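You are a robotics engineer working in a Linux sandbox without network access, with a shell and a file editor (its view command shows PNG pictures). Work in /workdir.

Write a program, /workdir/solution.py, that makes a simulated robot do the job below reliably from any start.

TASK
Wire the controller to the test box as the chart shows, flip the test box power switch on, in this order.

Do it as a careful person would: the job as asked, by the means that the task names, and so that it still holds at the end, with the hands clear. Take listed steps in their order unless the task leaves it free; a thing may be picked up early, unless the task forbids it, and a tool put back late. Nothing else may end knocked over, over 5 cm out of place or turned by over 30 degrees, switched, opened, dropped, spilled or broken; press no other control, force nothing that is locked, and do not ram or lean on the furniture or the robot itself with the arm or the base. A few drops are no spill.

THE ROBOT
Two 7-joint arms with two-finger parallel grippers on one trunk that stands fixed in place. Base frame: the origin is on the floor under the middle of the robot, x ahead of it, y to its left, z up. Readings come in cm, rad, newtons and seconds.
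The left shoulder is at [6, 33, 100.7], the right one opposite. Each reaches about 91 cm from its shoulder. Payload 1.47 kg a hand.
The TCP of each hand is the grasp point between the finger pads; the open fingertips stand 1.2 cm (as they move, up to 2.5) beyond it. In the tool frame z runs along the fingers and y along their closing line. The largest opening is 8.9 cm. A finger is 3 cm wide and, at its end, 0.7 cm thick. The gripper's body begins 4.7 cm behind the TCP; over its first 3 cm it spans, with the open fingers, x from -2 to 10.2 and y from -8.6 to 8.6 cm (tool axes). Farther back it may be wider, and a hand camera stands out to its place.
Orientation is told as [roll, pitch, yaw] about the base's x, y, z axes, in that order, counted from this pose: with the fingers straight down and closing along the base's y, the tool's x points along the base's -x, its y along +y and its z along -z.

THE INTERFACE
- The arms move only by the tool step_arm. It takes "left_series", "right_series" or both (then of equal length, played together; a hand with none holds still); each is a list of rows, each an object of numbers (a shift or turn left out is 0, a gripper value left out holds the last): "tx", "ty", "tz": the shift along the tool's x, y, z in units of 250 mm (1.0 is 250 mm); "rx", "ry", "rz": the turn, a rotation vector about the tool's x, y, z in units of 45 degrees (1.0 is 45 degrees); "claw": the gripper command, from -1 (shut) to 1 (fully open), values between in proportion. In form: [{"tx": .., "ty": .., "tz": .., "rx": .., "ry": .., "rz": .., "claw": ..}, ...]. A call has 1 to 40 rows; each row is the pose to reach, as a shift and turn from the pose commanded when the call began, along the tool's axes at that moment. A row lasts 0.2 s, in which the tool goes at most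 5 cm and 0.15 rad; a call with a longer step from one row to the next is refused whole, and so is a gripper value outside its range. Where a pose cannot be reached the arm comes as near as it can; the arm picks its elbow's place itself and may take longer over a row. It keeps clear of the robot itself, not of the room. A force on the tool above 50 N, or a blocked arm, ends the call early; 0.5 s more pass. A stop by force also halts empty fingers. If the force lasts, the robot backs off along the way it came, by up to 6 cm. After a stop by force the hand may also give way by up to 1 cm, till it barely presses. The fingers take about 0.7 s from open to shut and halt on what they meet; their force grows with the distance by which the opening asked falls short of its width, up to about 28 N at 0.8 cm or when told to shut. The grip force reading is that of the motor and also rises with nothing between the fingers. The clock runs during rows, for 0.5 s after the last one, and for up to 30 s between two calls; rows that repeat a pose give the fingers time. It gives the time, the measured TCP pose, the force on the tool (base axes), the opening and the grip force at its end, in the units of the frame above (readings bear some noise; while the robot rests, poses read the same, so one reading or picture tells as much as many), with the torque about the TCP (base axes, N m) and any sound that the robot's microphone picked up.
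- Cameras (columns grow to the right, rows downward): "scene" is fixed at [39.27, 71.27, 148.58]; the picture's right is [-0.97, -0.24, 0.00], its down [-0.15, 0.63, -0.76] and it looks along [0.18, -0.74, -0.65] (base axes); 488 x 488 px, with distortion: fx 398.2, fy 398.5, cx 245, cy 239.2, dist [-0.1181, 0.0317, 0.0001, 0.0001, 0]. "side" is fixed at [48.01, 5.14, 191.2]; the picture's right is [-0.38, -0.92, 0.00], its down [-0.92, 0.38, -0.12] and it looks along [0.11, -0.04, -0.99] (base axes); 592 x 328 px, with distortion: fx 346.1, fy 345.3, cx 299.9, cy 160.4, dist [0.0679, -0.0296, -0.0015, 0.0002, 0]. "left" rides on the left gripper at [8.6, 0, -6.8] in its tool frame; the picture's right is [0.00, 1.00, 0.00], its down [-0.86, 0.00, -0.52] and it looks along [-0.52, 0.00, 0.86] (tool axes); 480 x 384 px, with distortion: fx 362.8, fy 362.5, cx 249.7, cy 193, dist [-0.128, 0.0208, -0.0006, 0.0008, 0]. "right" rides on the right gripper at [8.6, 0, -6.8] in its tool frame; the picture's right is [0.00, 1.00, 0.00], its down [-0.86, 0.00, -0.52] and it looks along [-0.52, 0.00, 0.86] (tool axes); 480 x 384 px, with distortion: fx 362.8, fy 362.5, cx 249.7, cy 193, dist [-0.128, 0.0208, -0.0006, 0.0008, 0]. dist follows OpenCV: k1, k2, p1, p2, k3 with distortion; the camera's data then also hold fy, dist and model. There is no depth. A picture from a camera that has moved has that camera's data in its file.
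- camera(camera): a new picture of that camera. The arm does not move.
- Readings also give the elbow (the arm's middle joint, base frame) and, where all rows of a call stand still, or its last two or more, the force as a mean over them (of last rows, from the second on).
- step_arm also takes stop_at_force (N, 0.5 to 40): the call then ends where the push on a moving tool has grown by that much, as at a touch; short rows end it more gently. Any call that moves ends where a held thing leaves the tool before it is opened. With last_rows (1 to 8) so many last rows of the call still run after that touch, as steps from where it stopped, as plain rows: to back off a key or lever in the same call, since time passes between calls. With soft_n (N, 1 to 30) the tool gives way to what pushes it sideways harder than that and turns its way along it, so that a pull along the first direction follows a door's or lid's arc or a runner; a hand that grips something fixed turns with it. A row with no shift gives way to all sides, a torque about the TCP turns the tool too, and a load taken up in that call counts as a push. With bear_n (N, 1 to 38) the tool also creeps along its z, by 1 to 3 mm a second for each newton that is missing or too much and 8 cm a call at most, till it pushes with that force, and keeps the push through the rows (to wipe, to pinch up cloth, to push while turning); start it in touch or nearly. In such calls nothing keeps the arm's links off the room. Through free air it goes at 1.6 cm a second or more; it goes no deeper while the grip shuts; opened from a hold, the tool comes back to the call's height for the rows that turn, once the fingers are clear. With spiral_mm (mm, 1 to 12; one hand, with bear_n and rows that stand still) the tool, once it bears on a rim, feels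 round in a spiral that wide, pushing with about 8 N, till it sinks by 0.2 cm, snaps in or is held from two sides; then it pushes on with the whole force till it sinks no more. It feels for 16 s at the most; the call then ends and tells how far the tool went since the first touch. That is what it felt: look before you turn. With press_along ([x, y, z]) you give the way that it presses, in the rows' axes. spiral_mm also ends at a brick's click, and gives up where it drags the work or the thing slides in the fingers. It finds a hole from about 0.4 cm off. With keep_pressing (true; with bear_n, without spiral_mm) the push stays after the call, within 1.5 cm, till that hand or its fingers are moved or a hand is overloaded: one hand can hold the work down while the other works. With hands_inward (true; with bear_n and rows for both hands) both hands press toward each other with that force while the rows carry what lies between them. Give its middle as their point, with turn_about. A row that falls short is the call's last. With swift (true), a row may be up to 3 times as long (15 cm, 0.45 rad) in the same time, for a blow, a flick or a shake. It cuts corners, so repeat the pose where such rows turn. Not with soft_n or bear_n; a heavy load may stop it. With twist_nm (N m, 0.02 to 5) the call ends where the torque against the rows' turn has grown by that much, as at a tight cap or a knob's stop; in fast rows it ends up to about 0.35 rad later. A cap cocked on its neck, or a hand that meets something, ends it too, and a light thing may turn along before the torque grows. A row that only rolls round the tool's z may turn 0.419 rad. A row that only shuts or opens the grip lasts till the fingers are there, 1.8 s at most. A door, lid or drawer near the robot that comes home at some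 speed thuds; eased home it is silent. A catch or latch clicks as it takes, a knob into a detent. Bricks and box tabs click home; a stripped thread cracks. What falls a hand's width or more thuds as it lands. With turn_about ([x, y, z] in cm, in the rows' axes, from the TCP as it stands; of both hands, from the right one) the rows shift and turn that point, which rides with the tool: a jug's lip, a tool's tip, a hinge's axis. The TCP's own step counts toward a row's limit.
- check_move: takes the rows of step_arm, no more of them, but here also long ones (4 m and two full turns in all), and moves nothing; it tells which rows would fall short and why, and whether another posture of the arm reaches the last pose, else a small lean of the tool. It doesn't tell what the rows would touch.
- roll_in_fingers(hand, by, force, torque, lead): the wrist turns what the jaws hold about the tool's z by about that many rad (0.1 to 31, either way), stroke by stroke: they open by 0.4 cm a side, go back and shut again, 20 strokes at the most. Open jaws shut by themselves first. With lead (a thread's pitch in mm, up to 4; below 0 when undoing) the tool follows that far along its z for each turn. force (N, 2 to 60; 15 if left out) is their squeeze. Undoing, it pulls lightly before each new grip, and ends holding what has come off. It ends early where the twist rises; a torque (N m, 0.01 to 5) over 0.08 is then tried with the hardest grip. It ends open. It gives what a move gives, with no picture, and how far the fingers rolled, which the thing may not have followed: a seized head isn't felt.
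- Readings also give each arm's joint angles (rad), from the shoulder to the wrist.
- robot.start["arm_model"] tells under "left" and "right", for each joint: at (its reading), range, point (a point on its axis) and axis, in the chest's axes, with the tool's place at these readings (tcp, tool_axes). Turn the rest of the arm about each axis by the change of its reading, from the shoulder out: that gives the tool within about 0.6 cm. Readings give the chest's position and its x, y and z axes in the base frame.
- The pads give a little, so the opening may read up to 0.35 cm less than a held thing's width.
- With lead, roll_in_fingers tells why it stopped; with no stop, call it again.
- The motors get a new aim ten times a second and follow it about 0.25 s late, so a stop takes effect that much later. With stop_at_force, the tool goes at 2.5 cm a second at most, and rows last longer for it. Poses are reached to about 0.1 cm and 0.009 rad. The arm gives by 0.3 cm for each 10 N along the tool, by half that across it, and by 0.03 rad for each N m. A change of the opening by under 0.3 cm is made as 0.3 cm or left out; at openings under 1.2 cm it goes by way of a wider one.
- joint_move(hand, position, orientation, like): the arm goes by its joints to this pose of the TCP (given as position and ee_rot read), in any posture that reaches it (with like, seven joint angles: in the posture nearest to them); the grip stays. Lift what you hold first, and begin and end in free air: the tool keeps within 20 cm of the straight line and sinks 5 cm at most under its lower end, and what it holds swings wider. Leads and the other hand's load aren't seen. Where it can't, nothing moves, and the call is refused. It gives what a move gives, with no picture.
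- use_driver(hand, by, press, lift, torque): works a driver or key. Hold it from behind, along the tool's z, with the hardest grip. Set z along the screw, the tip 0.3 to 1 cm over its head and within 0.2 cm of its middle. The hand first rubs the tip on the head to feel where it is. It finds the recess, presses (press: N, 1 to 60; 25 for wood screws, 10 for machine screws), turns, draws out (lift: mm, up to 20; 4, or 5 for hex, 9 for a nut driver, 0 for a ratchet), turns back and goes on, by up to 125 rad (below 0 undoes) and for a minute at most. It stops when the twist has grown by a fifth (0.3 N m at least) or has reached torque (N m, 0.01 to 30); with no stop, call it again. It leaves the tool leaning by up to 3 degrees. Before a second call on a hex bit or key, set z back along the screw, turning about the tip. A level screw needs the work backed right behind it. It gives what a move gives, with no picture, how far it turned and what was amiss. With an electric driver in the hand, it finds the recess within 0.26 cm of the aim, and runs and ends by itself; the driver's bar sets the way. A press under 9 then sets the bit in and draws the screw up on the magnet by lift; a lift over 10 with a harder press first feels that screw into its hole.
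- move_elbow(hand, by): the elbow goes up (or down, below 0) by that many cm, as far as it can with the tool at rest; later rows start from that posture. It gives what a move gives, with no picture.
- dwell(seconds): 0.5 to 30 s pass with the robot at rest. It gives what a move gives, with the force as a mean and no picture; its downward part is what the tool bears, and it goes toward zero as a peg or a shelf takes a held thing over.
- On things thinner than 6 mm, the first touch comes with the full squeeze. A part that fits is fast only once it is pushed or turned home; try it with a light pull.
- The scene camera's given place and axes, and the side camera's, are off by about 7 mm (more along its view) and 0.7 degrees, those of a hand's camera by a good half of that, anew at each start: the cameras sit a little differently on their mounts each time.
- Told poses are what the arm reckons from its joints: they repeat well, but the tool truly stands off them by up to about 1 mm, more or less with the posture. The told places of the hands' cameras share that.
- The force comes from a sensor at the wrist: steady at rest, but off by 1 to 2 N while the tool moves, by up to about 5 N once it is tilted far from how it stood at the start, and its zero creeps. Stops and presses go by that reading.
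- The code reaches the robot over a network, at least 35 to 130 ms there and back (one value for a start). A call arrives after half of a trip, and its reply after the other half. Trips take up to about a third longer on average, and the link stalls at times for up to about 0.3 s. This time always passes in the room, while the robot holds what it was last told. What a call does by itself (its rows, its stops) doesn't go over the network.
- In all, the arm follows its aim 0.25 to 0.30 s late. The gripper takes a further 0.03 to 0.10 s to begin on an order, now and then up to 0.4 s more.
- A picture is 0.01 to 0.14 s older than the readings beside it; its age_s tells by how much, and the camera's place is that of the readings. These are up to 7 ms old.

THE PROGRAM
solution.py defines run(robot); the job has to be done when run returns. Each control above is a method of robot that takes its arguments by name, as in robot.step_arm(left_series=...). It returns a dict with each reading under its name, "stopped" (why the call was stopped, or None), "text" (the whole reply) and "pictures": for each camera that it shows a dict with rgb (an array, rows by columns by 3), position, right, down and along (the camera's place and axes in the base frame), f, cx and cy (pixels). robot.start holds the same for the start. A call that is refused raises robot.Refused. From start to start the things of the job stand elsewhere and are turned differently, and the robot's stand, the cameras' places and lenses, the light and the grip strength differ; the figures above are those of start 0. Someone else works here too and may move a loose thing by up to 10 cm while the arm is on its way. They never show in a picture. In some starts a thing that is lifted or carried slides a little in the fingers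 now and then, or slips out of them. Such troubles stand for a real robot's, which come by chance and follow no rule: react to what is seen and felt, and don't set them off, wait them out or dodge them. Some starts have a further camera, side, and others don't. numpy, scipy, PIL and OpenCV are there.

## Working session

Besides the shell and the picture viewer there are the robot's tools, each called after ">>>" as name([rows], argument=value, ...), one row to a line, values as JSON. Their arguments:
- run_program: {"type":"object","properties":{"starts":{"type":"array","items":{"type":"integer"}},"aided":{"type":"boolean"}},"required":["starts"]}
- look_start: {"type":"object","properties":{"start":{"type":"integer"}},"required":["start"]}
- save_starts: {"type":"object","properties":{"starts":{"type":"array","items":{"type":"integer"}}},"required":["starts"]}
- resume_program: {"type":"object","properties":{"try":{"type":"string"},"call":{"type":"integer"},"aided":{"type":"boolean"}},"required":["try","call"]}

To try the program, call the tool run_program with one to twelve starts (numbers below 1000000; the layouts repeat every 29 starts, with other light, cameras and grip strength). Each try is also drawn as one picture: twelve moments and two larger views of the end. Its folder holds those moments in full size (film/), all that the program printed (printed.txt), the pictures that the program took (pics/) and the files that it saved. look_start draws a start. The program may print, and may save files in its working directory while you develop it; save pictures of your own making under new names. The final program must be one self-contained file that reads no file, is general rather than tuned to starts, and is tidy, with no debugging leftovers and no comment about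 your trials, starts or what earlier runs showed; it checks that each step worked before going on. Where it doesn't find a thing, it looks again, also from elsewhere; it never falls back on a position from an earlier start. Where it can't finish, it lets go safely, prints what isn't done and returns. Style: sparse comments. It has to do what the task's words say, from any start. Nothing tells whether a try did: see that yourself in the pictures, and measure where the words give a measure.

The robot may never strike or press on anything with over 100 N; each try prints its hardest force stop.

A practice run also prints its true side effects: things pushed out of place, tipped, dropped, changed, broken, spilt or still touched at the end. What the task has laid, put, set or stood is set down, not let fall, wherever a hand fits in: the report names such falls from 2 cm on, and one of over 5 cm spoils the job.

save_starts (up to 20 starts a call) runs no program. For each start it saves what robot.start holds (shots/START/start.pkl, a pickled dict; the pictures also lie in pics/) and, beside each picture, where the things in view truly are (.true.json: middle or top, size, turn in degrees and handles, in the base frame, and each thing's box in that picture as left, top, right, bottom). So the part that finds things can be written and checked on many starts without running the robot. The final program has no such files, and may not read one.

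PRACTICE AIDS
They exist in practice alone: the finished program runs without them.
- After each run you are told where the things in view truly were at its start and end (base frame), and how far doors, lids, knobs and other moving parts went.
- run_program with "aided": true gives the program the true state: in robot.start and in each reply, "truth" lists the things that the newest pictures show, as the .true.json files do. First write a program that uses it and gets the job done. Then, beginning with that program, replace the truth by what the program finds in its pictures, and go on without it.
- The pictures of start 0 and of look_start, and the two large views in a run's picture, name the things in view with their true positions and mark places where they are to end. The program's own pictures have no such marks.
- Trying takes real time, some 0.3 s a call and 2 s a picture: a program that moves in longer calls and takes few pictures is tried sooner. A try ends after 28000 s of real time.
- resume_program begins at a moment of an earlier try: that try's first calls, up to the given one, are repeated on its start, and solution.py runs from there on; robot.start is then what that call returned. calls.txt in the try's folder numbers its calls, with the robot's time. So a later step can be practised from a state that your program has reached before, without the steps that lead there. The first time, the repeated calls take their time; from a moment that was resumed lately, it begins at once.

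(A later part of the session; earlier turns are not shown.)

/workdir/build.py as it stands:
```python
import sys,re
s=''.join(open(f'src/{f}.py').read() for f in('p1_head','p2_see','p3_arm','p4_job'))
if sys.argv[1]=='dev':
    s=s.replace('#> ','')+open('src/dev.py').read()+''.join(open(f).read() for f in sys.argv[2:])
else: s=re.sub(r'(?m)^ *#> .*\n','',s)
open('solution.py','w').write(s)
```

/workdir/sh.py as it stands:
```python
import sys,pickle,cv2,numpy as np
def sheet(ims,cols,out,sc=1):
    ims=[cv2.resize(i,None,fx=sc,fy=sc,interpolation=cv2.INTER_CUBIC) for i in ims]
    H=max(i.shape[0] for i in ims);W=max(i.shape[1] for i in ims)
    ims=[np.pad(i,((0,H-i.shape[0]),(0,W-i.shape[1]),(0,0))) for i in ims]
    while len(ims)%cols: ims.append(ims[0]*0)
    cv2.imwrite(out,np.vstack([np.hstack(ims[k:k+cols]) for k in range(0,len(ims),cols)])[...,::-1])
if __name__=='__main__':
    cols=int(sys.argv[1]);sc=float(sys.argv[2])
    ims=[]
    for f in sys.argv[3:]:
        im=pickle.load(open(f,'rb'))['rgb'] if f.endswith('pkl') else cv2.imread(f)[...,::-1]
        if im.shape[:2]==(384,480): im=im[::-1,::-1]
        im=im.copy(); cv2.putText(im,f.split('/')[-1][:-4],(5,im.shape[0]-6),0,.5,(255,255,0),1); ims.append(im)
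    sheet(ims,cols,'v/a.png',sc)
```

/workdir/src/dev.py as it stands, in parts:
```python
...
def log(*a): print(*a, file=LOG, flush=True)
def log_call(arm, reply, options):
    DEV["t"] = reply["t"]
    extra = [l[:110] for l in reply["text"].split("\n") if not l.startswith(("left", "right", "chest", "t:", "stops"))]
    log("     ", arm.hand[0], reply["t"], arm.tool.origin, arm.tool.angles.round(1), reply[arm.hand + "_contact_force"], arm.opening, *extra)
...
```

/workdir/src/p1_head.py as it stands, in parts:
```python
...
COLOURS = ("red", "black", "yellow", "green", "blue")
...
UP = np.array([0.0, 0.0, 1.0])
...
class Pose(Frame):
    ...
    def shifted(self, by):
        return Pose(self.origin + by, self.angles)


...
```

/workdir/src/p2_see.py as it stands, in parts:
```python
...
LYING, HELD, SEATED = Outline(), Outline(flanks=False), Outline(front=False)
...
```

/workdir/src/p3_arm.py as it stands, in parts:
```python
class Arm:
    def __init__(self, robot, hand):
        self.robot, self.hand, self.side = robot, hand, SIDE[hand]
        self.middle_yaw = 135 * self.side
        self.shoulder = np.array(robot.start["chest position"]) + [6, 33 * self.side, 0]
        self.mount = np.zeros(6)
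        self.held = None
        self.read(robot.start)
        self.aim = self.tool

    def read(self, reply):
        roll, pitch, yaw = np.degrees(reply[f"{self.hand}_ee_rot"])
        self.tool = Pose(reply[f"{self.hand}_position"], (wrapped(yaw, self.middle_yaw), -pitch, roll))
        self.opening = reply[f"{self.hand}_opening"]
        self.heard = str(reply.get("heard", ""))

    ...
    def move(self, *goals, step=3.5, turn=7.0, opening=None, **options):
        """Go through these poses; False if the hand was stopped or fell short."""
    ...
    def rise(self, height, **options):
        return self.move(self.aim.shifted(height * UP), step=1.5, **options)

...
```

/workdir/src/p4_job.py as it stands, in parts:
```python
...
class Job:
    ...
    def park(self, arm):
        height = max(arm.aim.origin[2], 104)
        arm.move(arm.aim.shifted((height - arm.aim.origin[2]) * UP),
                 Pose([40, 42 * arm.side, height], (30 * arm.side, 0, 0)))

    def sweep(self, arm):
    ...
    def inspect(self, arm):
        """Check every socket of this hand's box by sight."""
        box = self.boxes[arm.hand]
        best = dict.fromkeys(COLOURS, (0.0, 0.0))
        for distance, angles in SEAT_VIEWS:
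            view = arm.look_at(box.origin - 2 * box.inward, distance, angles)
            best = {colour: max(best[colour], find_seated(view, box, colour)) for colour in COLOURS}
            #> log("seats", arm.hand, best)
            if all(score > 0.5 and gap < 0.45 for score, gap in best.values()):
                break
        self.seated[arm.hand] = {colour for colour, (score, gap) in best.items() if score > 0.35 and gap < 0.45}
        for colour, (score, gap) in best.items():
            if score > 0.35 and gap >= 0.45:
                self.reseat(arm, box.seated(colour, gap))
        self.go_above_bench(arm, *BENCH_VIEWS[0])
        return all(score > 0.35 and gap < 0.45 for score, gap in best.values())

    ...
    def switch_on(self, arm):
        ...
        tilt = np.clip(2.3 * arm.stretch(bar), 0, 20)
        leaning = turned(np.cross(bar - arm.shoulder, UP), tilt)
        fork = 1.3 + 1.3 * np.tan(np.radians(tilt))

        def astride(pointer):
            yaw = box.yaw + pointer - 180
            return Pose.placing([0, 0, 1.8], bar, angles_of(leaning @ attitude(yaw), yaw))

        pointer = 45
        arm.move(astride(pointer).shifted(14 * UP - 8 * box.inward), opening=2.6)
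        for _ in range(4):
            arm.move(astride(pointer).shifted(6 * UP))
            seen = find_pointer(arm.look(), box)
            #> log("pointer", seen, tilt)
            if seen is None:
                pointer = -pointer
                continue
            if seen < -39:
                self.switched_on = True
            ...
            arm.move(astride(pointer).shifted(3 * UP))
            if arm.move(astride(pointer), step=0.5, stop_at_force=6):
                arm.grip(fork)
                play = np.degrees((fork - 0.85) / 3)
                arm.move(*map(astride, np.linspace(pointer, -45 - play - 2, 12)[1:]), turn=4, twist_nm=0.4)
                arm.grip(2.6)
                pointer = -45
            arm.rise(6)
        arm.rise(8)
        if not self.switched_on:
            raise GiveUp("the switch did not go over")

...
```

View /workdir/runs/011_start0/film.png

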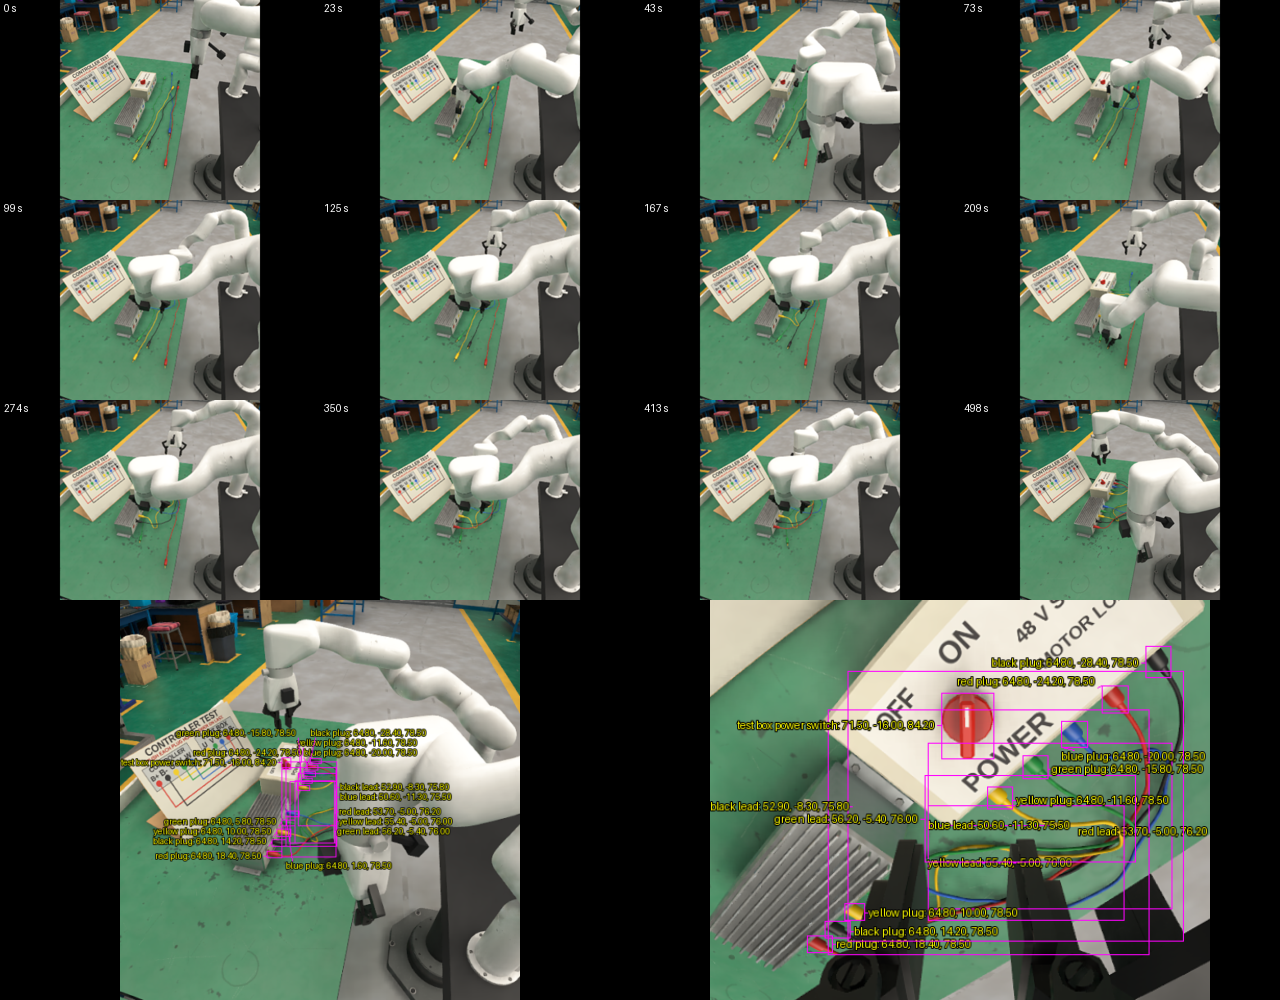

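```bash
cd /workdir && python3 - <<'EOF'
s=open('src/p4_job.py').read()
s=s.replace('''        height = max(arm.aim.origin[2], 104)
        arm.move(arm.aim.shifted((height - arm.aim.origin[2]) * UP),
                 Pose([40, 42 * arm.side, height], (30 * arm.side, 0, 0)))
''','''        if arm.aim.origin[2] < 92:
            arm.rise(92 - arm.aim.origin[2])
        arm.move(Pose([40, 42 * arm.side, 104], (30 * arm.side, 0, 0)))
''')
s=s.replace('''        pointer = 45
        arm.move(astride(pointer).shifted(14 * UP - 8 * box.inward), opening=2.6)
''','''        pointer, standoff = 45, 9 * UP - 12 * box.inward
        arm.move(astride(pointer).shifted(standoff), opening=2.6)
''')
s=s.replace('''        arm.rise(8)
        if not self.switched_on''','''        arm.move(astride(pointer).shifted(standoff))
        if not self.switched_on''')
s=s.replace('#> log("seats", arm.hand, best)','#> log("seats", arm.hand, *[np.round(best[c], 2) for c in COLOURS])')
open('src/p4_job.py','w').write(s)
s=open('src/dev.py').read()
s=s.replace('''if not l.startswith(("left", "right", "chest", "t:", "stops"))]''','''if not l.startswith(("left_", "right_", "chest", "t:", "stops", "left joints", "right joints", "the left tool", "the right tool"))]''')
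open('src/dev.py','w').write(s)
s=open('src/p3_arm.py').read()
s=s.replace('''                self.aim = self.tool
                return False''','''                #> log("   SHORT", miss, twist, str(reply["stopped"])[:100])
                self.aim = self.tool
                return False''')
open('src/p3_arm.py','w').write(s)
EOF
python3 build.py dev
cat > summ.py <<'EOF'
import sys,re,glob
for d in sorted(sum([glob.glob(f'runs/{a}_start*') for a in sys.argv[1:]],[])):
    L=open(d+'/log.txt').read().split('\n');out=[];pic=0
    for l in L:
        m=re.match(r'   pic (\d+)',l)
        if m: pic=int(m[1])
        if l.startswith('== result'):
            w=l.split();out.append(f"{w[2][0]}{w[3][:3]}"+('' if w[5]=='True' else f"[{w[4]}@{pic}]"))
        if 'heard: pop' in l or 'thud' in l: out.append(f'POP@{pic}' if 'pop' in l else f'THUD@{pic}')
        if 'rose above' in l or 'blocked' in l: out.append(f'HARD@{pic}')
        if l.startswith('Traceback'): out.append('CRASH')
    print(d[5:],' '.join(out),'| seats',sum(l.startswith('seats') for l in L),'ptr',[l.split()[1][:5] for l in L if l.startswith('pointer')],'aims',sum(l.startswith('  HELD') for l in L))
EOF
```

```text
(no output)
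```

>>> run_program(starts=[11,26,6,12,10,19,1,25], aided=true)

```text
start 11: the program ran to its end; ended at 530 s after 258 calls; force stops 0; side effects: none; picture: runs/012_start11/film.png
truly, at the start (base frame, cm): blue lead middle [33.3, -12.5, 74.3]; blue plug middle [34.0, 18.6, 74.6], turned 179.0 degrees; blue plug middle [32.4, -43.6, 74.6], turned 178.0 degrees; red lead middle [36.4, 2.7, 74.3]; red plug middle [33.5, 33.7, 74.6], turned -175.0 degrees; red plug middle [39.3, -28.3, 74.6], turned -175.0 degrees; yellow lead middle [54.6, -17.9, 74.3]; yellow plug middle [54.9, 13.2, 74.6], turned 176.0 degrees; yellow plug middle [57.0, -48.8, 74.6], turned -176.0 degrees; black lead middle [50.3, -8.1, 74.3]; black plug middle [46.2, 22.7, 74.6], turned -172.0 degrees; black plug middle [54.4, -39.0, 74.6], turned -172.0 degrees; green lead middle [52.6, 0.4, 74.3]; green plug middle [53.0, 31.6, 74.6], turned 179.0 degrees; green plug middle [52.1, -30.7, 74.7], turned 176.0 degrees; test box power switch middle [61.5, -16.0, 84.2], turned to 0.0 degrees (shut 0.0, open 90.0)
truly, at the end (base frame, cm): blue lead middle [39.2, -8.3, 75.6]; blue plug middle [54.8, 1.6, 78.5], turned 90.0 degrees; blue plug middle [54.8, -20.0, 78.5], turned -90.0 degrees; red lead middle [42.8, -2.3, 75.7]; red plug middle [54.8, 18.4, 78.5], turned 90.0 degrees; red plug middle [54.8, -24.2, 78.5], turned -90.0 degrees; yellow lead middle [47.3, -7.0, 75.9]; yellow plug middle [54.8, 10.0, 78.5], turned -90.0 degrees; yellow plug middle [54.8, -11.6, 78.5], turned -90.0 degrees; black lead middle [47.9, -8.3, 75.5]; black plug middle [54.8, 14.2, 78.5], turned 90.0 degrees; black plug middle [54.8, -28.4, 78.5], turned -90.0 degrees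; green lead middle [46.1, -5.3, 75.9]; green plug middle [54.8, 5.8, 78.5], turned 90.0 degrees; green plug middle [54.8, -15.8, 78.5], turned -90.0 degrees; test box power switch middle [61.5, -16.0, 84.2], turned to 90.0 degrees (shut 0.0, open 90.0)
truly, parts that move: test box power switch turns from 0 (shut) to 90 (open) degrees: 0 at the start, 0 to 90 on the way, 90 at the end

start 26: the program ran to its end; ended at 547 s after 286 calls; force stops 0; side effects: none; picture: runs/012_start26/film.png
truly, at the start (base frame, cm): blue lead middle [46.4, -11.2, 74.3]; blue plug middle [43.9, 19.8, 74.6], turned -175.0 degrees; blue plug middle [48.9, -42.2, 74.6], turned -175.0 degrees; red lead middle [53.8, 15.2, 74.4]; red plug middle [53.5, 46.3, 74.6], turned -179.0 degrees; red plug middle [57.0, -15.4, 74.7], turned -163.0 degrees; yellow lead middle [53.3, -5.4, 74.3]; yellow plug middle [49.8, 25.4, 74.6], turned -169.0 degrees; yellow plug middle [54.4, -36.5, 74.6], turned -179.0 degrees; black lead middle [58.5, 5.7, 74.3]; black plug middle [54.7, 36.5, 74.6], turned -172.0 degrees; black plug middle [64.2, -24.5, 74.7], turned -160.0 degrees; green lead middle [62.3, -7.2, 74.3]; green plug middle [62.7, 23.7, 74.6], turned 180.0 degrees; green plug middle [62.4, -37.9, 74.6], turned -175.0 degrees; test box power switch middle [71.5, -11.0, 84.2], turned to 0.0 degrees (shut 0.0, open 90.0)
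truly, at the end (base frame, cm): blue lead middle [49.1, -4.0, 75.9]; blue plug middle [64.8, 6.6, 78.5], turned 90.0 degrees; blue plug middle [64.8, -15.0, 78.5], turned -90.0 degrees; red lead middle [52.8, 2.7, 75.7]; red plug middle [64.8, 23.4, 78.5], turned 90.0 degrees; red plug middle [64.8, -19.2, 78.5], turned -90.0 degrees; yellow lead middle [50.4, 0.3, 75.9]; yellow plug middle [64.8, 15.0, 78.5], turned 90.0 degrees; yellow plug middle [64.8, -6.6, 78.5], turned -90.0 degrees; black lead middle [55.0, -0.3, 75.7]; black plug middle [64.8, 19.2, 78.5], turned 90.0 degrees; black plug middle [64.8, -23.4, 78.5], turned -90.0 degrees; green lead middle [56.0, -1.1, 76.2]; green plug middle [64.8, 10.8, 78.5], turned -90.0 degrees; green plug middle [64.8, -10.8, 78.5], turned -90.0 degrees; test box power switch middle [71.5, -11.0, 84.2], turned to 90.0 degrees (shut 0.0, open 90.0)
truly, parts that move: test box power switch turns from 0 (shut) to 90 (open) degrees: 0 at the start, 0 to 90 on the way, 90 at the end

start 6: the program ran to its end; ended at 550 s after 260 calls; force stops 0; side effects: none; picture: runs/012_start6/film.png
truly, at the start (base frame, cm): blue lead middle [40.4, -5.3, 74.6]; blue plug middle [35.2, 25.3, 74.6], turned 180.0 degrees; blue plug middle [46.0, -36.0, 74.6], turned 161.0 degrees; red lead middle [37.3, 6.7, 74.4]; red plug middle [35.7, 37.6, 74.6], turned -178.0 degrees; red plug middle [38.3, -24.1, 74.6], turned -177.0 degrees; yellow lead middle [41.5, -0.2, 74.4]; yellow plug middle [42.1, 30.5, 74.6], turned -180.0 degrees; yellow plug middle [42.1, -30.0, 74.6], turned -159.0 degrees; black lead middle [50.1, 11.3, 74.3]; black plug middle [54.3, 42.1, 74.6], turned 170.0 degrees; black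 plug middle [45.9, -19.5, 74.6], turned 172.0 degrees; green lead middle [51.5, 2.7, 74.3]; green plug middle [54.4, 33.7, 74.6], turned 171.0 degrees; green plug middle [49.2, -28.3, 74.6], turned 176.0 degrees; test box power switch middle [61.5, -6.0, 84.2], turned to 0.0 degrees (shut 0.0, open 90.0)
truly, at the end (base frame, cm): blue lead middle [40.0, -1.3, 76.0]; blue plug middle [54.8, 11.6, 78.5], turned 113.0 degrees; blue plug middle [54.8, -10.0, 78.5], turned -90.0 degrees; red lead middle [43.1, 6.5, 75.9]; red plug middle [54.8, 28.4, 78.5], turned 90.0 degrees; red plug middle [54.8, -14.2, 78.5], turned -90.0 degrees; yellow lead middle [41.9, 2.9, 76.1]; yellow plug middle [54.8, 20.0, 78.5], turned 90.0 degrees; yellow plug middle [54.8, -1.6, 78.5], turned -90.0 degrees; black lead middle [43.1, 2.8, 75.7]; black plug middle [54.8, 24.2, 78.5], turned 90.0 degrees; black plug middle [54.8, -18.4, 78.5], turned -90.0 degrees; green lead middle [41.6, 1.6, 75.7]; green plug middle [54.8, 15.8, 78.5], turned 90.0 degrees; green plug middle [54.8, -5.8, 78.5], turned -90.0 degrees; test box power switch middle [61.5, -6.0, 84.2], turned to 90.0 degrees (shut 0.0, open 90.0)
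truly, parts that move: test box power switch turns from 0 (shut) to 90 (open) degrees: 0 at the start, 0 to 90 on the way, 90 at the end

start 12: the program ran to its end; ended at 579 s after 304 calls; force stops 0; side effects: none; picture: runs/012_start12/film.png
truly, at the start (base frame, cm): blue lead middle [34.8, 4.0, 74.3]; blue plug middle [33.7, 35.0, 74.6], turned -178.0 degrees; blue plug middle [35.9, -27.1, 74.6], turned -178.0 degrees; red lead middle [39.1, 6.9, 74.3]; red plug middle [38.5, 38.0, 74.6], turned -179.0 degrees; red plug middle [39.8, -24.2, 74.6], turned -179.0 degrees; yellow lead middle [54.6, 9.0, 74.5]; yellow plug middle [53.6, 39.9, 74.6], turned 179.0 degrees; yellow plug middle [53.9, -21.8, 74.7], turned 166.0 degrees; black lead middle [52.5, 17.2, 74.3]; black plug middle [57.7, 47.6, 74.6], turned 174.0 degrees; black plug middle [47.2, -13.3, 74.6], turned 172.0 degrees; green lead middle [54.2, -8.0, 74.3]; green plug middle [49.9, 22.7, 74.6], turned -175.0 degrees; green plug middle [58.6, -38.7, 74.6], turned -171.0 degrees; test box power switch middle [61.5, -6.0, 84.2], turned to 0.0 degrees (shut 0.0, open 90.0)
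truly, at the end (base frame, cm): blue lead middle [39.3, 2.9, 75.7]; blue plug middle [54.8, 11.6, 78.5], turned 90.0 degrees; blue plug middle [54.8, -10.0, 78.5], turned -90.0 degrees; red lead middle [43.2, 7.5, 75.6]; red plug middle [54.8, 28.4, 78.5], turned 90.0 degrees; red plug middle [54.8, -14.2, 78.5], turned -90.0 degrees; yellow lead middle [49.1, 8.2, 75.7]; yellow plug middle [54.8, 20.0, 78.5], turned 101.0 degrees; yellow plug middle [54.8, -1.6, 78.5], turned 90.0 degrees; black lead middle [47.8, 5.2, 75.6]; black plug middle [54.8, 24.2, 78.5], turned 90.0 degrees; black plug middle [54.8, -18.4, 78.5], turned -90.0 degrees; green lead middle [45.9, 0.8, 76.1]; green plug middle [54.8, 15.8, 78.5], turned 90.0 degrees; green plug middle [54.8, -5.8, 78.5], turned -90.0 degrees; test box power switch middle [61.5, -6.0, 84.2], turned to 90.0 degrees (shut 0.0, open 90.0)
truly, parts that move: test box power switch turns from 0 (shut) to 90 (open) degrees: 0 at the start, 0 to 90 on the way, 90 at the end

start 10: the program ran to its end; ended at 692 s after 333 calls; force stops 0; side effects: none; picture: runs/012_start10/film.png
truly, at the start (base frame, cm): blue lead middle [45.1, 8.6, 74.3]; blue plug middle [45.9, 39.7, 74.6], turned 178.0 degrees; blue plug middle [44.3, -22.5, 74.6], turned 178.0 degrees; red lead middle [49.1, -4.2, 74.3]; red plug middle [48.6, 26.9, 74.6], turned -179.0 degrees; red plug middle [49.6, -35.3, 74.6], turned -179.0 degrees; yellow lead middle [63.7, 11.2, 74.3]; yellow plug middle [63.3, 42.4, 74.6], turned -180.0 degrees; yellow plug middle [63.7, -19.9, 74.6], turned -180.0 degrees; black lead middle [58.5, 6.1, 74.3]; black plug middle [59.9, 37.1, 74.6], turned 177.0 degrees; black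 plug middle [57.1, -25.0, 74.6], turned 177.0 degrees; green lead middle [61.0, -11.2, 74.3]; green plug middle [60.0, 19.8, 74.7], turned -173.0 degrees; green plug middle [59.6, -42.2, 74.6], turned 177.0 degrees; test box power switch middle [71.5, -11.0, 84.2], turned to 0.0 degrees (shut 0.0, open 90.0)
truly, at the end (base frame, cm): blue lead middle [49.2, -3.3, 75.6]; blue plug middle [64.8, 6.6, 78.5], turned 90.0 degrees; blue plug middle [64.7, -15.0, 78.5], turned -90.0 degrees; red lead middle [52.9, 1.9, 75.9]; red plug middle [64.8, 23.4, 78.5], turned 90.0 degrees; red plug middle [64.8, -19.2, 78.5], turned -90.0 degrees; yellow lead middle [62.3, 7.7, 74.9]; yellow plug middle [64.8, 15.0, 78.5], turned 91.0 degrees; yellow plug middle [61.6, -18.2, 74.6], turned -10.0 degrees; black lead middle [58.2, 1.8, 75.8]; black plug middle [64.8, 19.2, 78.5], turned 90.0 degrees; black plug middle [64.8, -23.4, 78.5], turned 90.0 degrees; green lead middle [51.9, 0.2, 75.7]; green plug middle [64.8, 10.8, 78.5], turned 90.0 degrees; green plug middle [64.8, -10.8, 78.5], turned -90.0 degrees; test box power switch middle [71.5, -11.0, 84.2], turned to 0.0 degrees (shut 0.0, open 90.0)
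truly, parts that move: test box power switch turns from 0 (shut) to 90 (open) degrees: 0 at the start, 0 to 0 on the way, 0 at the end
Stopping: the wiring could not be finished.
Not done: the yellow lead is not plugged into the test box.
Not done: the test box is not switched on.

start 19: the program ran to its end; ended at 640 s after 304 calls; force stops 1, the hardest at 57 N; side effects: none; picture: runs/012_start19/film.png
truly, at the start (base frame, cm): blue lead middle [54.9, 9.2, 74.3]; blue plug middle [52.8, 40.1, 74.6], turned -175.0 degrees; blue plug middle [56.5, -21.7, 74.6], turned 179.0 degrees; red lead middle [52.3, -9.0, 74.3]; red plug middle [48.8, 21.8, 74.6], turned -173.0 degrees; red plug middle [56.2, -39.7, 74.6], turned -173.0 degrees; yellow lead middle [52.7, -5.2, 74.4]; yellow plug middle [50.5, 24.9, 74.6], turned -163.0 degrees; yellow plug middle [52.3, -35.2, 74.6], turned -165.0 degrees; black lead middle [63.5, -10.0, 74.3]; black plug middle [63.7, 21.1, 74.6], turned 180.0 degrees; black plug middle [63.2, -41.1, 74.6], turned 180.0 degrees; green lead middle [60.6, -0.8, 74.3]; green plug middle [60.2, 30.3, 74.6], turned -179.0 degrees; green plug middle [61.1, -31.9, 74.6], turned -179.0 degrees; test box power switch middle [71.5, -11.0, 84.2], turned to 0.0 degrees (shut 0.0, open 90.0)
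truly, at the end (base frame, cm): blue lead middle [54.1, 0.1, 76.0]; blue plug middle [64.8, 6.6, 78.5], turned 90.0 degrees; blue plug middle [64.8, -15.0, 78.5], turned 90.0 degrees; red lead middle [53.7, 0.8, 75.7]; red plug middle [64.8, 23.4, 78.5], turned 90.0 degrees; red plug middle [64.8, -19.2, 78.5], turned -90.0 degrees; yellow lead middle [49.4, 3.7, 75.8]; yellow plug middle [64.8, 15.0, 78.5], turned 90.0 degrees; yellow plug middle [64.8, -6.6, 78.5], turned -90.0 degrees; black lead middle [59.9, -3.9, 75.6]; black plug middle [64.8, 19.2, 78.5], turned 90.0 degrees; black plug middle [64.8, -23.4, 78.5], turned -90.0 degrees; green lead middle [57.9, -2.7, 76.2]; green plug middle [64.8, 10.8, 78.5], turned 90.0 degrees; green plug middle [64.8, -10.8, 78.5], turned -167.0 degrees; test box power switch middle [71.5, -11.0, 84.2], turned to 90.0 degrees (shut 0.0, open 90.0)
truly, parts that move: test box power switch turns from 0 (shut) to 90 (open) degrees: 0 at the start, 0 to 90 on the way, 90 at the end

start 1: the program ran to its end; ended at 531 s after 270 calls; force stops 0; side effects: none; picture: runs/012_start1/film.png
truly, at the start (base frame, cm): blue lead middle [44.5, -2.5, 74.3]; blue plug middle [43.8, 28.6, 74.6], turned -179.0 degrees; blue plug middle [45.3, -33.6, 74.6], turned -179.0 degrees; red lead middle [60.6, 5.6, 74.3]; red plug middle [58.5, 36.6, 74.6], turned -176.0 degrees; red plug middle [63.6, -25.3, 74.6], turned -172.0 degrees; yellow lead middle [58.7, -15.9, 74.3]; yellow plug middle [52.3, 14.5, 74.6], turned -168.0 degrees; yellow plug middle [65.1, -46.3, 74.6], turned -168.0 degrees; black lead middle [57.9, -3.6, 74.3]; black plug middle [57.1, 27.1, 74.6], turned 178.0 degrees; black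 plug middle [57.0, -34.1, 74.6], turned -177.0 degrees; green lead middle [62.2, -5.1, 74.3]; green plug middle [61.9, 26.0, 74.6], turned -180.0 degrees; green plug middle [62.4, -36.2, 75.0], turned -180.0 degrees; test box power switch middle [71.5, -16.0, 84.2], turned to 0.0 degrees (shut 0.0, open 90.0)
truly, at the end (base frame, cm): blue lead middle [49.3, -8.3, 75.6]; blue plug middle [64.8, 1.6, 78.5], turned 90.0 degrees; red lead middle [55.5, -1.2, 75.5]; red plug middle [64.8, 18.4, 78.5], turned 90.0 degrees; red plug middle [64.8, -24.2, 78.5], turned -90.0 degrees; yellow lead middle [57.5, -9.1, 76.1]; yellow plug middle [64.8, 10.0, 78.5], turned -90.0 degrees; yellow plug middle [64.8, -11.6, 78.5], turned -90.0 degrees; black lead middle [55.5, -5.5, 75.6]; black plug middle [64.8, 14.2, 78.5], turned 90.0 degrees; black plug middle [64.8, -28.4, 78.5], turned -90.0 degrees; green lead middle [56.7, -10.3, 76.2]; green plug middle [64.8, 5.8, 78.5], turned 90.0 degrees; green plug middle [64.8, -15.8, 78.5], turned -90.0 degrees; test box power switch middle [71.5, -16.0, 84.2], turned to 90.0 degrees (shut 0.0, open 90.0)
truly, parts that move: test box power switch turns from 0 (shut) to 90 (open) degrees: 0 at the start, 0 to 90 on the way, 90 at the end

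start 25: the program ran to its end; ended at 645 s after 316 calls; force stops 0; side effects: none; picture: runs/012_start25/film.png
truly, at the start (base frame, cm): blue lead middle [49.5, 14.3, 74.3]; blue plug middle [49.4, 45.4, 74.6], turned -180.0 degrees; blue plug middle [49.7, -16.8, 74.6], turned -180.0 degrees; red lead middle [65.1, -0.3, 74.3]; red plug middle [61.2, 30.2, 74.7], turned -159.0 degrees; red plug middle [64.2, -31.3, 74.6], turned 177.0 degrees; yellow lead middle [55.2, 19.8, 74.3]; yellow plug middle [52.7, 50.8, 74.6], turned -175.0 degrees; yellow plug middle [57.8, -11.2, 74.6], turned -175.0 degrees; black lead middle [67.9, 19.0, 74.3]; black plug middle [68.2, 50.1, 74.6], turned 179.0 degrees; black plug middle [67.5, -12.1, 74.6], turned 179.0 degrees; green lead middle [63.6, 10.6, 74.3]; green plug middle [64.8, 41.7, 74.6], turned 178.0 degrees; green plug middle [62.4, -20.5, 74.6], turned 178.0 degrees; test box power switch middle [76.5, -1.0, 84.2], turned to 0.0 degrees (shut 0.0, open 90.0)
truly, at the end (base frame, cm): blue lead middle [54.2, 6.8, 75.9]; blue plug middle [69.8, 16.6, 78.5], turned 90.0 degrees; blue plug middle [69.8, -5.0, 78.5], turned -90.0 degrees; red lead middle [58.4, 11.4, 75.6]; red plug middle [69.8, 33.4, 78.5], turned 90.0 degrees; red plug middle [69.8, -9.2, 78.5], turned -91.0 degrees; yellow lead middle [54.2, 14.7, 75.8]; yellow plug middle [69.8, 25.0, 78.5], turned 90.0 degrees; yellow plug middle [69.8, 3.4, 78.5], turned -90.0 degrees; black lead middle [65.2, 16.6, 75.4]; black plug middle [69.8, 29.2, 78.5], turned 90.0 degrees; black plug middle [67.0, -11.3, 74.6], turned 179.0 degrees; green lead middle [61.6, 12.3, 75.7]; green plug middle [69.8, 20.8, 78.5], turned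 90.0 degrees; green plug middle [69.8, -0.8, 78.5], turned 90.0 degrees; test box power switch middle [76.5, -1.0, 84.2], turned to 0.0 degrees (shut 0.0, open 90.0)
truly, parts that move: test box power switch turns from 0 (shut) to 90 (open) degrees: 0 at the start, 0 to 0 on the way, 0 at the end
Stopping: the wiring could not be finished.
Not done: the black lead is not plugged into the test box.
Not done: the test box is not switched on.
```

```bash
cd /workdir; python3 summ.py 012; grep -n -B3 -A1 "SHORT" runs/012_start19/log.txt | grep -v "changed by as much" | grep -B3 -A1 -E "above|blocked|50" | cut -c1-210 | head -20
```

```text
012_start1 lblu ryel lgre rblu lyel rgre[pinch@43] lbla rgre lred rred[pinch@62] rred rbla | seats 2 ptr ['44.0', '-43.5'] aims 10
012_start10 lblu rgre lyel rblu lgre[pinch@38] ryel[None@40] lbla rbla lgre rred lred ryel[None@67] ryel[None@69] ryel[None@71] ryel[None@73] ryel[None@75] ryel[None@77] ryel[None@79] | seats 20 ptr [] aims 9
012_start11 lgre ryel lblu rblu lyel[pinch@38] rred lyel rgre[pinch@52] lbla rgre lred rbla | seats 2 ptr ['45.25', '-44.1'] aims 10
012_start12 lblu rblu lgre[pinch@28] rbla lgre rred lred rgre[pinch@52] lyel[pinch@56] rgre lyel ryel lbla[pinch@75] lbla | seats 2 ptr ['44.83', '-44.0'] aims 10
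012_start19 lblu ryel lgre rgre[plug@34] lyel rblu[plug@47] lbla[pinch@51] rred lbla rbla lred rgre[plug@76] rblu rgre | seats 2 ptr ['44.0', '-44.6'] aims 14
012_start25 lblu ryel lgre rgre lred rblu lyel rred lbla rbla[None@61] rbla[None@63] rbla[None@65] rbla[None@67] rbla[None@69] rbla[None@71] rbla[None@73] rbla[None@75] | seats 20 ptr [] aims 9
012_start26 lblu ryel lyel rred lgre[pinch@38] rgre lgre rblu lred[pinch@57] rbla[pinch@61] lbla rbla lred | seats 2 ptr ['42.6', '-46.0'] aims 10
012_start6 lblu ryel lyel rgre lbla rblu lred rbla lgre[None@56] rred lgre[pinch@66] lgre | seats 2 ptr ['45.0', '-44.3'] aims 10
204-set down [ 50.88 -32.78  76.84] [-90.04  -3.51   0.03]
205-      r 294.6 [ 50.77 -32.82  82.53] [-90.   -3.4   0.2] [0.3, 0.4, 0.0] 1.3
208-   pic 47 set_down
```

```bash
cd /workdir && awk '/== chosen right green/{f=1} f{print} /== result right green/{if(f)exit}' runs/012_start19/log.txt | grep -v "PLUG survey" | cut -c1-190 | head -40
```

```text
== chosen right green
      r 184.0 [ 60.52 -29.93  84.18] [-89.5   2.    0. ] [0.2, 0.2, -0.4] 2.27
   pic 31 pick
  PLUG hover plug right green [ 60.52 -30.66] -89 1.09 err [ 0.02 -0.11  0.01] (-179.0, 90)
grip plug [ 60.51 -30.02  76.76] [-89.25   2.     0.  ] 2.3 0.0
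      r 185.3 [ 60.47 -30.06  81.69] [-89.5   2.   -0.1] [0.1, 0.3, 0.0] 2.27
      r 187.8 [ 60.54 -30.04  77.83] [-89.5   2.    0. ] [0.2, 0.5, -0.3] 2.27
      r 189.8 [ 60.52 -29.99  76.72] [-89.   2.   0.] [-0.2, 0.5, -0.2] 2.27
      r 190.9 [ 60.52 -29.99  76.73] [-89.   2.   0.] [-0.3, 0.4, -0.2] 1.3
   pic 32 pick
      r 202.7 [ 57.22 -10.81  82.64] [0.1 2.  0. ] [0.5, 0.2, 0.1] 1.33
   pic 33 plug_in
  HELD green 0.63 was [-3.64  0.    2.25] 2.0 seen [-2.97  0.06  1.84] -5.3 err [-0.62  0.08  0.06] tilt 7.3 90
set down [ 49.79 -23.97  76.73] [-89.38   2.01   0.  ]
      r 210.2 [ 49.73 -23.94  82.58] [-89.3   1.7   0. ] [0.2, 0.3, 0.0] 1.3
      r 215.1 [ 49.75 -23.97  76.82] [-89.3   1.7   0. ] [0.2, 0.4, -0.1] 1.3
   pic 34 set_down
      r 216.2 [ 49.75 -23.97  76.83] [-89.3   1.7   0. ] [0.2, 0.5, 0.0] 2.2
      r 218.3 [ 49.49 -23.97  84.31] [-89.3   1.7   0. ] [0.0, 0.2, -0.2] 2.2
== result right green plug False
```

```bash
cd /workdir && ls runs/012_start19 | grep -E "x_0(2[5-9]|3[0-4])" | tr '\n' ' '; python3 sh.py 4 0.75 runs/012_start19/x_0{26,27,28,29,30,31,33,34}_*.pkl
```

```text
x_025_left_survey.pkl x_026_left_pick.pkl x_027_left_pick.pkl x_028_left_plug_in.pkl x_029_left_plug_in.pkl x_030_right_survey.pkl x_031_right_pick.pkl x_032_right_pick.pkl x_033_right_plug_in.pkl x_034_right_set_down.pkl 
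```

View /workdir/v/a.png

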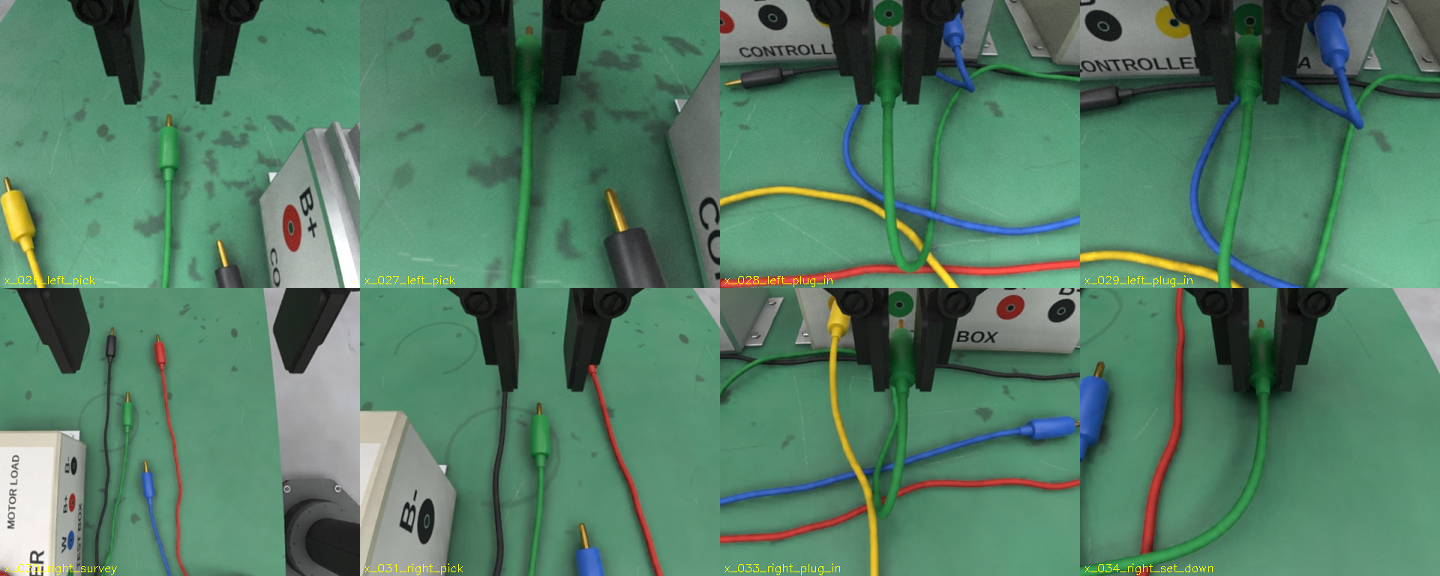

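```bash
cd /workdir && for r in 012_start19; do grep -E "HELD|AIM|SHORT|== result|heard|pic .* plug_in" runs/$r/log.txt | awk '/result left yellow/{f=1} f{print}' | cut -c1-185 | grep -v "heard: snap" | head -48; done; grep -h HELD runs/012*/log.txt | awk '{print $2,$3,$(NF-1),$NF}' | awk '{d=$3; if (d>2||d<-2||$2<0.75||$4!=90) print}' | tr '\n' ';'
```

```text
== result left yellow plug True
   pic 43 plug_in
  HELD blue 1.0 was [-3.63  0.    2.31] 2.2 seen [-3.31 -0.01  1.85] -5.4 err [-0.24  0.01  0.26] tilt 7.6 101
   pic 44 plug_in
  AIM tip [-0.5  -0.04 -0.06] true centre [-3.1  0.  -0.4] (135.0, 96)
   pic 45 plug_in
  AIM tip [ 1.15 -0.03 -0.28] true centre [-2.4  0.  -0.2] (152.0, 95)
   pic 46 plug_in
  HELD blue 0.99 was [-3.31 -0.01  1.85] -5.4 seen [-2.29 -0.    1.53] -14.1 err [-0.2  -0.01  0.28] tilt 10.4 102
   SHORT [-0.04  0.05  0.51] [ 0.14 -0.03  0.1 ] stopped in row 19 (right hand): the force on the tool changed by as much as was asked; the commanded
== result right blue plug False
   SHORT [ 0.04 -0.03  0.54] [0.2  0.01 0.11] stopped in row 11 (left hand): the force on the tool changed by as much as was asked; the commanded 
== result left black pinch False
   pic 55 plug_in
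  HELD red 0.93 was [-3.62  0.    2.47] 2.1 seen [-3.64 -0.02  2.71] 4.9 err [ 0.03 -0.03  0.02] tilt -2.9 88
   pic 56 plug_in
  AIM tip [-0.48 -0.04  0.02] true centre [-3.3  0.   0. ] (-90.0, 91)
== result right red plug True
   pic 60 plug_in
  HELD black 0.94 was [-3.62  0.    2.27] 1.9 seen [-4.18 -0.11  2.45] 2.0 err [ 0.52 -0.2  -0.34] tilt 0.2 90
   pic 61 plug_in
  AIM tip [-0.49  0.03  0.01] true centre [-3.7  0.   0.2] (90.0, 90)
== result left black plug True
   pic 65 plug_in
  HELD black 0.95 was [-3.59  0.    2.26] 2.1 seen [-3.84 -0.01  2.51] 3.8 err [ 0.33 -0.02 -0.15] tilt -1.7 90
   pic 66 plug_in
  AIM tip [-0.54  0.01  0.01] true centre [-3.7  0.   0.2] (-88.0, 92)
== result right black plug True
   pic 70 plug_in
  HELD red 0.97 was [-3.55  0.    2.41] 1.9 seen [-3.84 -0.06  2.44] 1.3 err [ 0.21 -0.16 -0.16] tilt 0.6 90
   pic 71 plug_in
  AIM tip [-0.49 -0.   -0.04] true centre [-3.4  0.   0. ] (91.0, 89)
== result left red plug True
   pic 75 plug_in
  HELD green 0.67 was [-3.53  0.    2.25] 2.1 seen [-2.33  0.05  1.44] -17.6 err [-1.03  0.06 -0.08] tilt 19.7 90
== result right green plug False
   pic 80 plug_in
  HELD blue 0.91 was [-3.58  0.    2.26] 2.0 seen [-3.64 -0.01  2.25] 1.8 err [ 0.04  0.03 -0.06] tilt 0.2 90
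   pic 81 plug_in
  AIM tip [-0.44 -0.    0.  ] true centre [-3.4  0.   0. ] (90.0, 90)
== result right blue plug True
   pic 85 plug_in
  HELD green 0.79 was [-3.55  0.    2.32] 2.1 seen [-3.52  0.02  2.37] 2.1 err [ 0.02 -0.03 -0.1 ] tilt 0.0 90
   pic 86 plug_in
  AIM tip [-0.45 -0.02 -0.01] true centre [-3.3  0.   0. ] (25.0, 90)
== result right green plug True
      r 623.5 [ 71.43 -10.97  86.46] [-231.3    0.3    0.2] [0.0, 0.3, -0.1] 1.22 heard: click stopped in row 34 (right hand): the torque grew by the amount asked; the commanded pose is
   SHORT [ 0.03  0.03 -0.  ] [4.35 0.29 0.17] stopped in row 34 (right hand): the torque grew by the amount asked; the commanded pose is now the m
yellow 0.95 0.1 91;green 0.67 -5.9 82;red 0.93 -3.7 86;green 0.79 -2.6 87;green 0.86 3.4 93;blue 0.97 2.2 93;yellow 0.73 0.6 90;green 0.7 0.7 90;blue 0.97 1.3 92;black 0.98 -2.6 90;yellow 0.82 -0.2 91;blue 0.68 -1.3 90;yellow 0.93 2.5 94;green 0.63 7.3 90;yellow 0.75 2.4 91;blue 1.0 7.6 101;blue 0.99 10.4 102;red 0.93 -2.9 88;green 0.67 19.7 90;yellow 0.52 6.5 90;green 0.74 0.3 90;green 0.71 0.9 90;blue 0.92 1.7 92;red 0.99 3.9 93;green 0.88 -0.1 91;black 0.96 0.1 91;black 0.94 -2.9 90;yellow 0.78 1.0 94;green 0.81 2.2 93;black 0.98 1.4 93;black 0.98 1.7 92;green 0.8 0.5 91;
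```

```bash
cd /workdir && grep -E "50 N|above|force on the tool (rose|exceed)" runs/012_start19/log.txt | cut -c1-220 | head -3; for a in "10 38" "6 54"; do set -- $a; awk -v p="pic $2 " 'index($0,p){f=1} f{print} /== result.*None/{if(f)exit}' runs/012_start$1/log.txt | grep -v "PLUG survey" | tail -13 | cut -c1-150; done; python3 sh.py 4 0.75 runs/012_start10/x_0{39,40,67}_*.pkl runs/012_start10/x_066_*.pkl runs/012_start6/x_0{55,56}_*.pkl runs/012_start25/x_0{61,62}_*.pkl
```

```text
      l 260.6 [54.16 27.76 99.51] [ 90.  -20.2   0.3] [0.1, -0.3, -0.3] 8.89
      r 261.6 [ 54.06 -27.77  99.65] [-90.  -19.9  -0.2] [0.2, -0.3, -0.3] 8.89
   pic 39 survey
== chosen right yellow
      r 267.0 [ 60.59 -17.82  84.59] [-9.6 15.9 -0.2] [0.4, -0.3, -0.4] 4.0
   pic 40 pick
  PLUG hover pinch right yellow [ 61.62 -18.03] -98 0.96 err [-0.03 -0.17  0.05] (-10.0, 90)
grip pinch [ 60.63 -17.88  77.2 ] [-8.38 12.    0.  ] 4.0 3.98
      r 268.4 [ 60.62 -17.88  82.15] [-8.4 11.9  0. ] [0.5, -0.5, -0.6] 4.0
      r 270.0 [ 60.62 -17.85  80.78] [-8.3 11.8  0. ] [-1.1, -0.7, -1.3] 4.0 stopped in row 3 (right hand): the force on the tool changed by as much a
   SHORT [-0.01  0.03  2.58] [ 0.07 -0.2   0.  ] stopped in row 3 (right hand): the force on the tool changed by as much as was asked; the commanded 
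      r 272.0 [ 60.59 -17.92  88.29] [-8.4 11.9  0. ] [0.6, -0.3, -0.4] 4.0
== result right yellow None False
      l 361.2 [44.12 32.72 99.56] [ 89.9 -20.    0. ] [0.0, 0.2, 0.4] 8.87
   pic 55 survey
== chosen left green
      l 366.7 [53.42 33.05 84.79] [187.8   4.    0.1] [-0.2, 0.3, 0.4] 4.03
   pic 56 pick
  PLUG hover pinch left green [53.87 33.21] 97 0.7 err [ 0.03  0.15 -0.01] (-172.0, 90)
grip pinch [53.35 33.14 77.33] [187.42   4.     0.  ] 4.0 4.16
      l 368.1 [53.32 33.06 82.25] [187.3   4.    0.1] [-0.2, 0.1, 0.4] 4.03
      l 370.6 [53.33 33.07 78.4 ] [187.3   3.8   0.2] [-0.2, 0.0, 3.0] 4.03
      l 371.8 [53.3  33.07 78.4 ] [187.3   3.9   0.1] [-0.8, 0.3, 1.7] 4.03 stopped in row 3 (left hand): the force on the tool changed by as much as 
   SHORT [-0.05 -0.07  1.47] [-0.17 -0.1   0.11] stopped in row 3 (left hand): the force on the tool changed by as much as was asked; the commanded p
      l 373.9 [53.34 33.16 85.9 ] [187.3   4.    0.1] [-0.1, 0.3, 0.4] 4.03
== result left green None False
```

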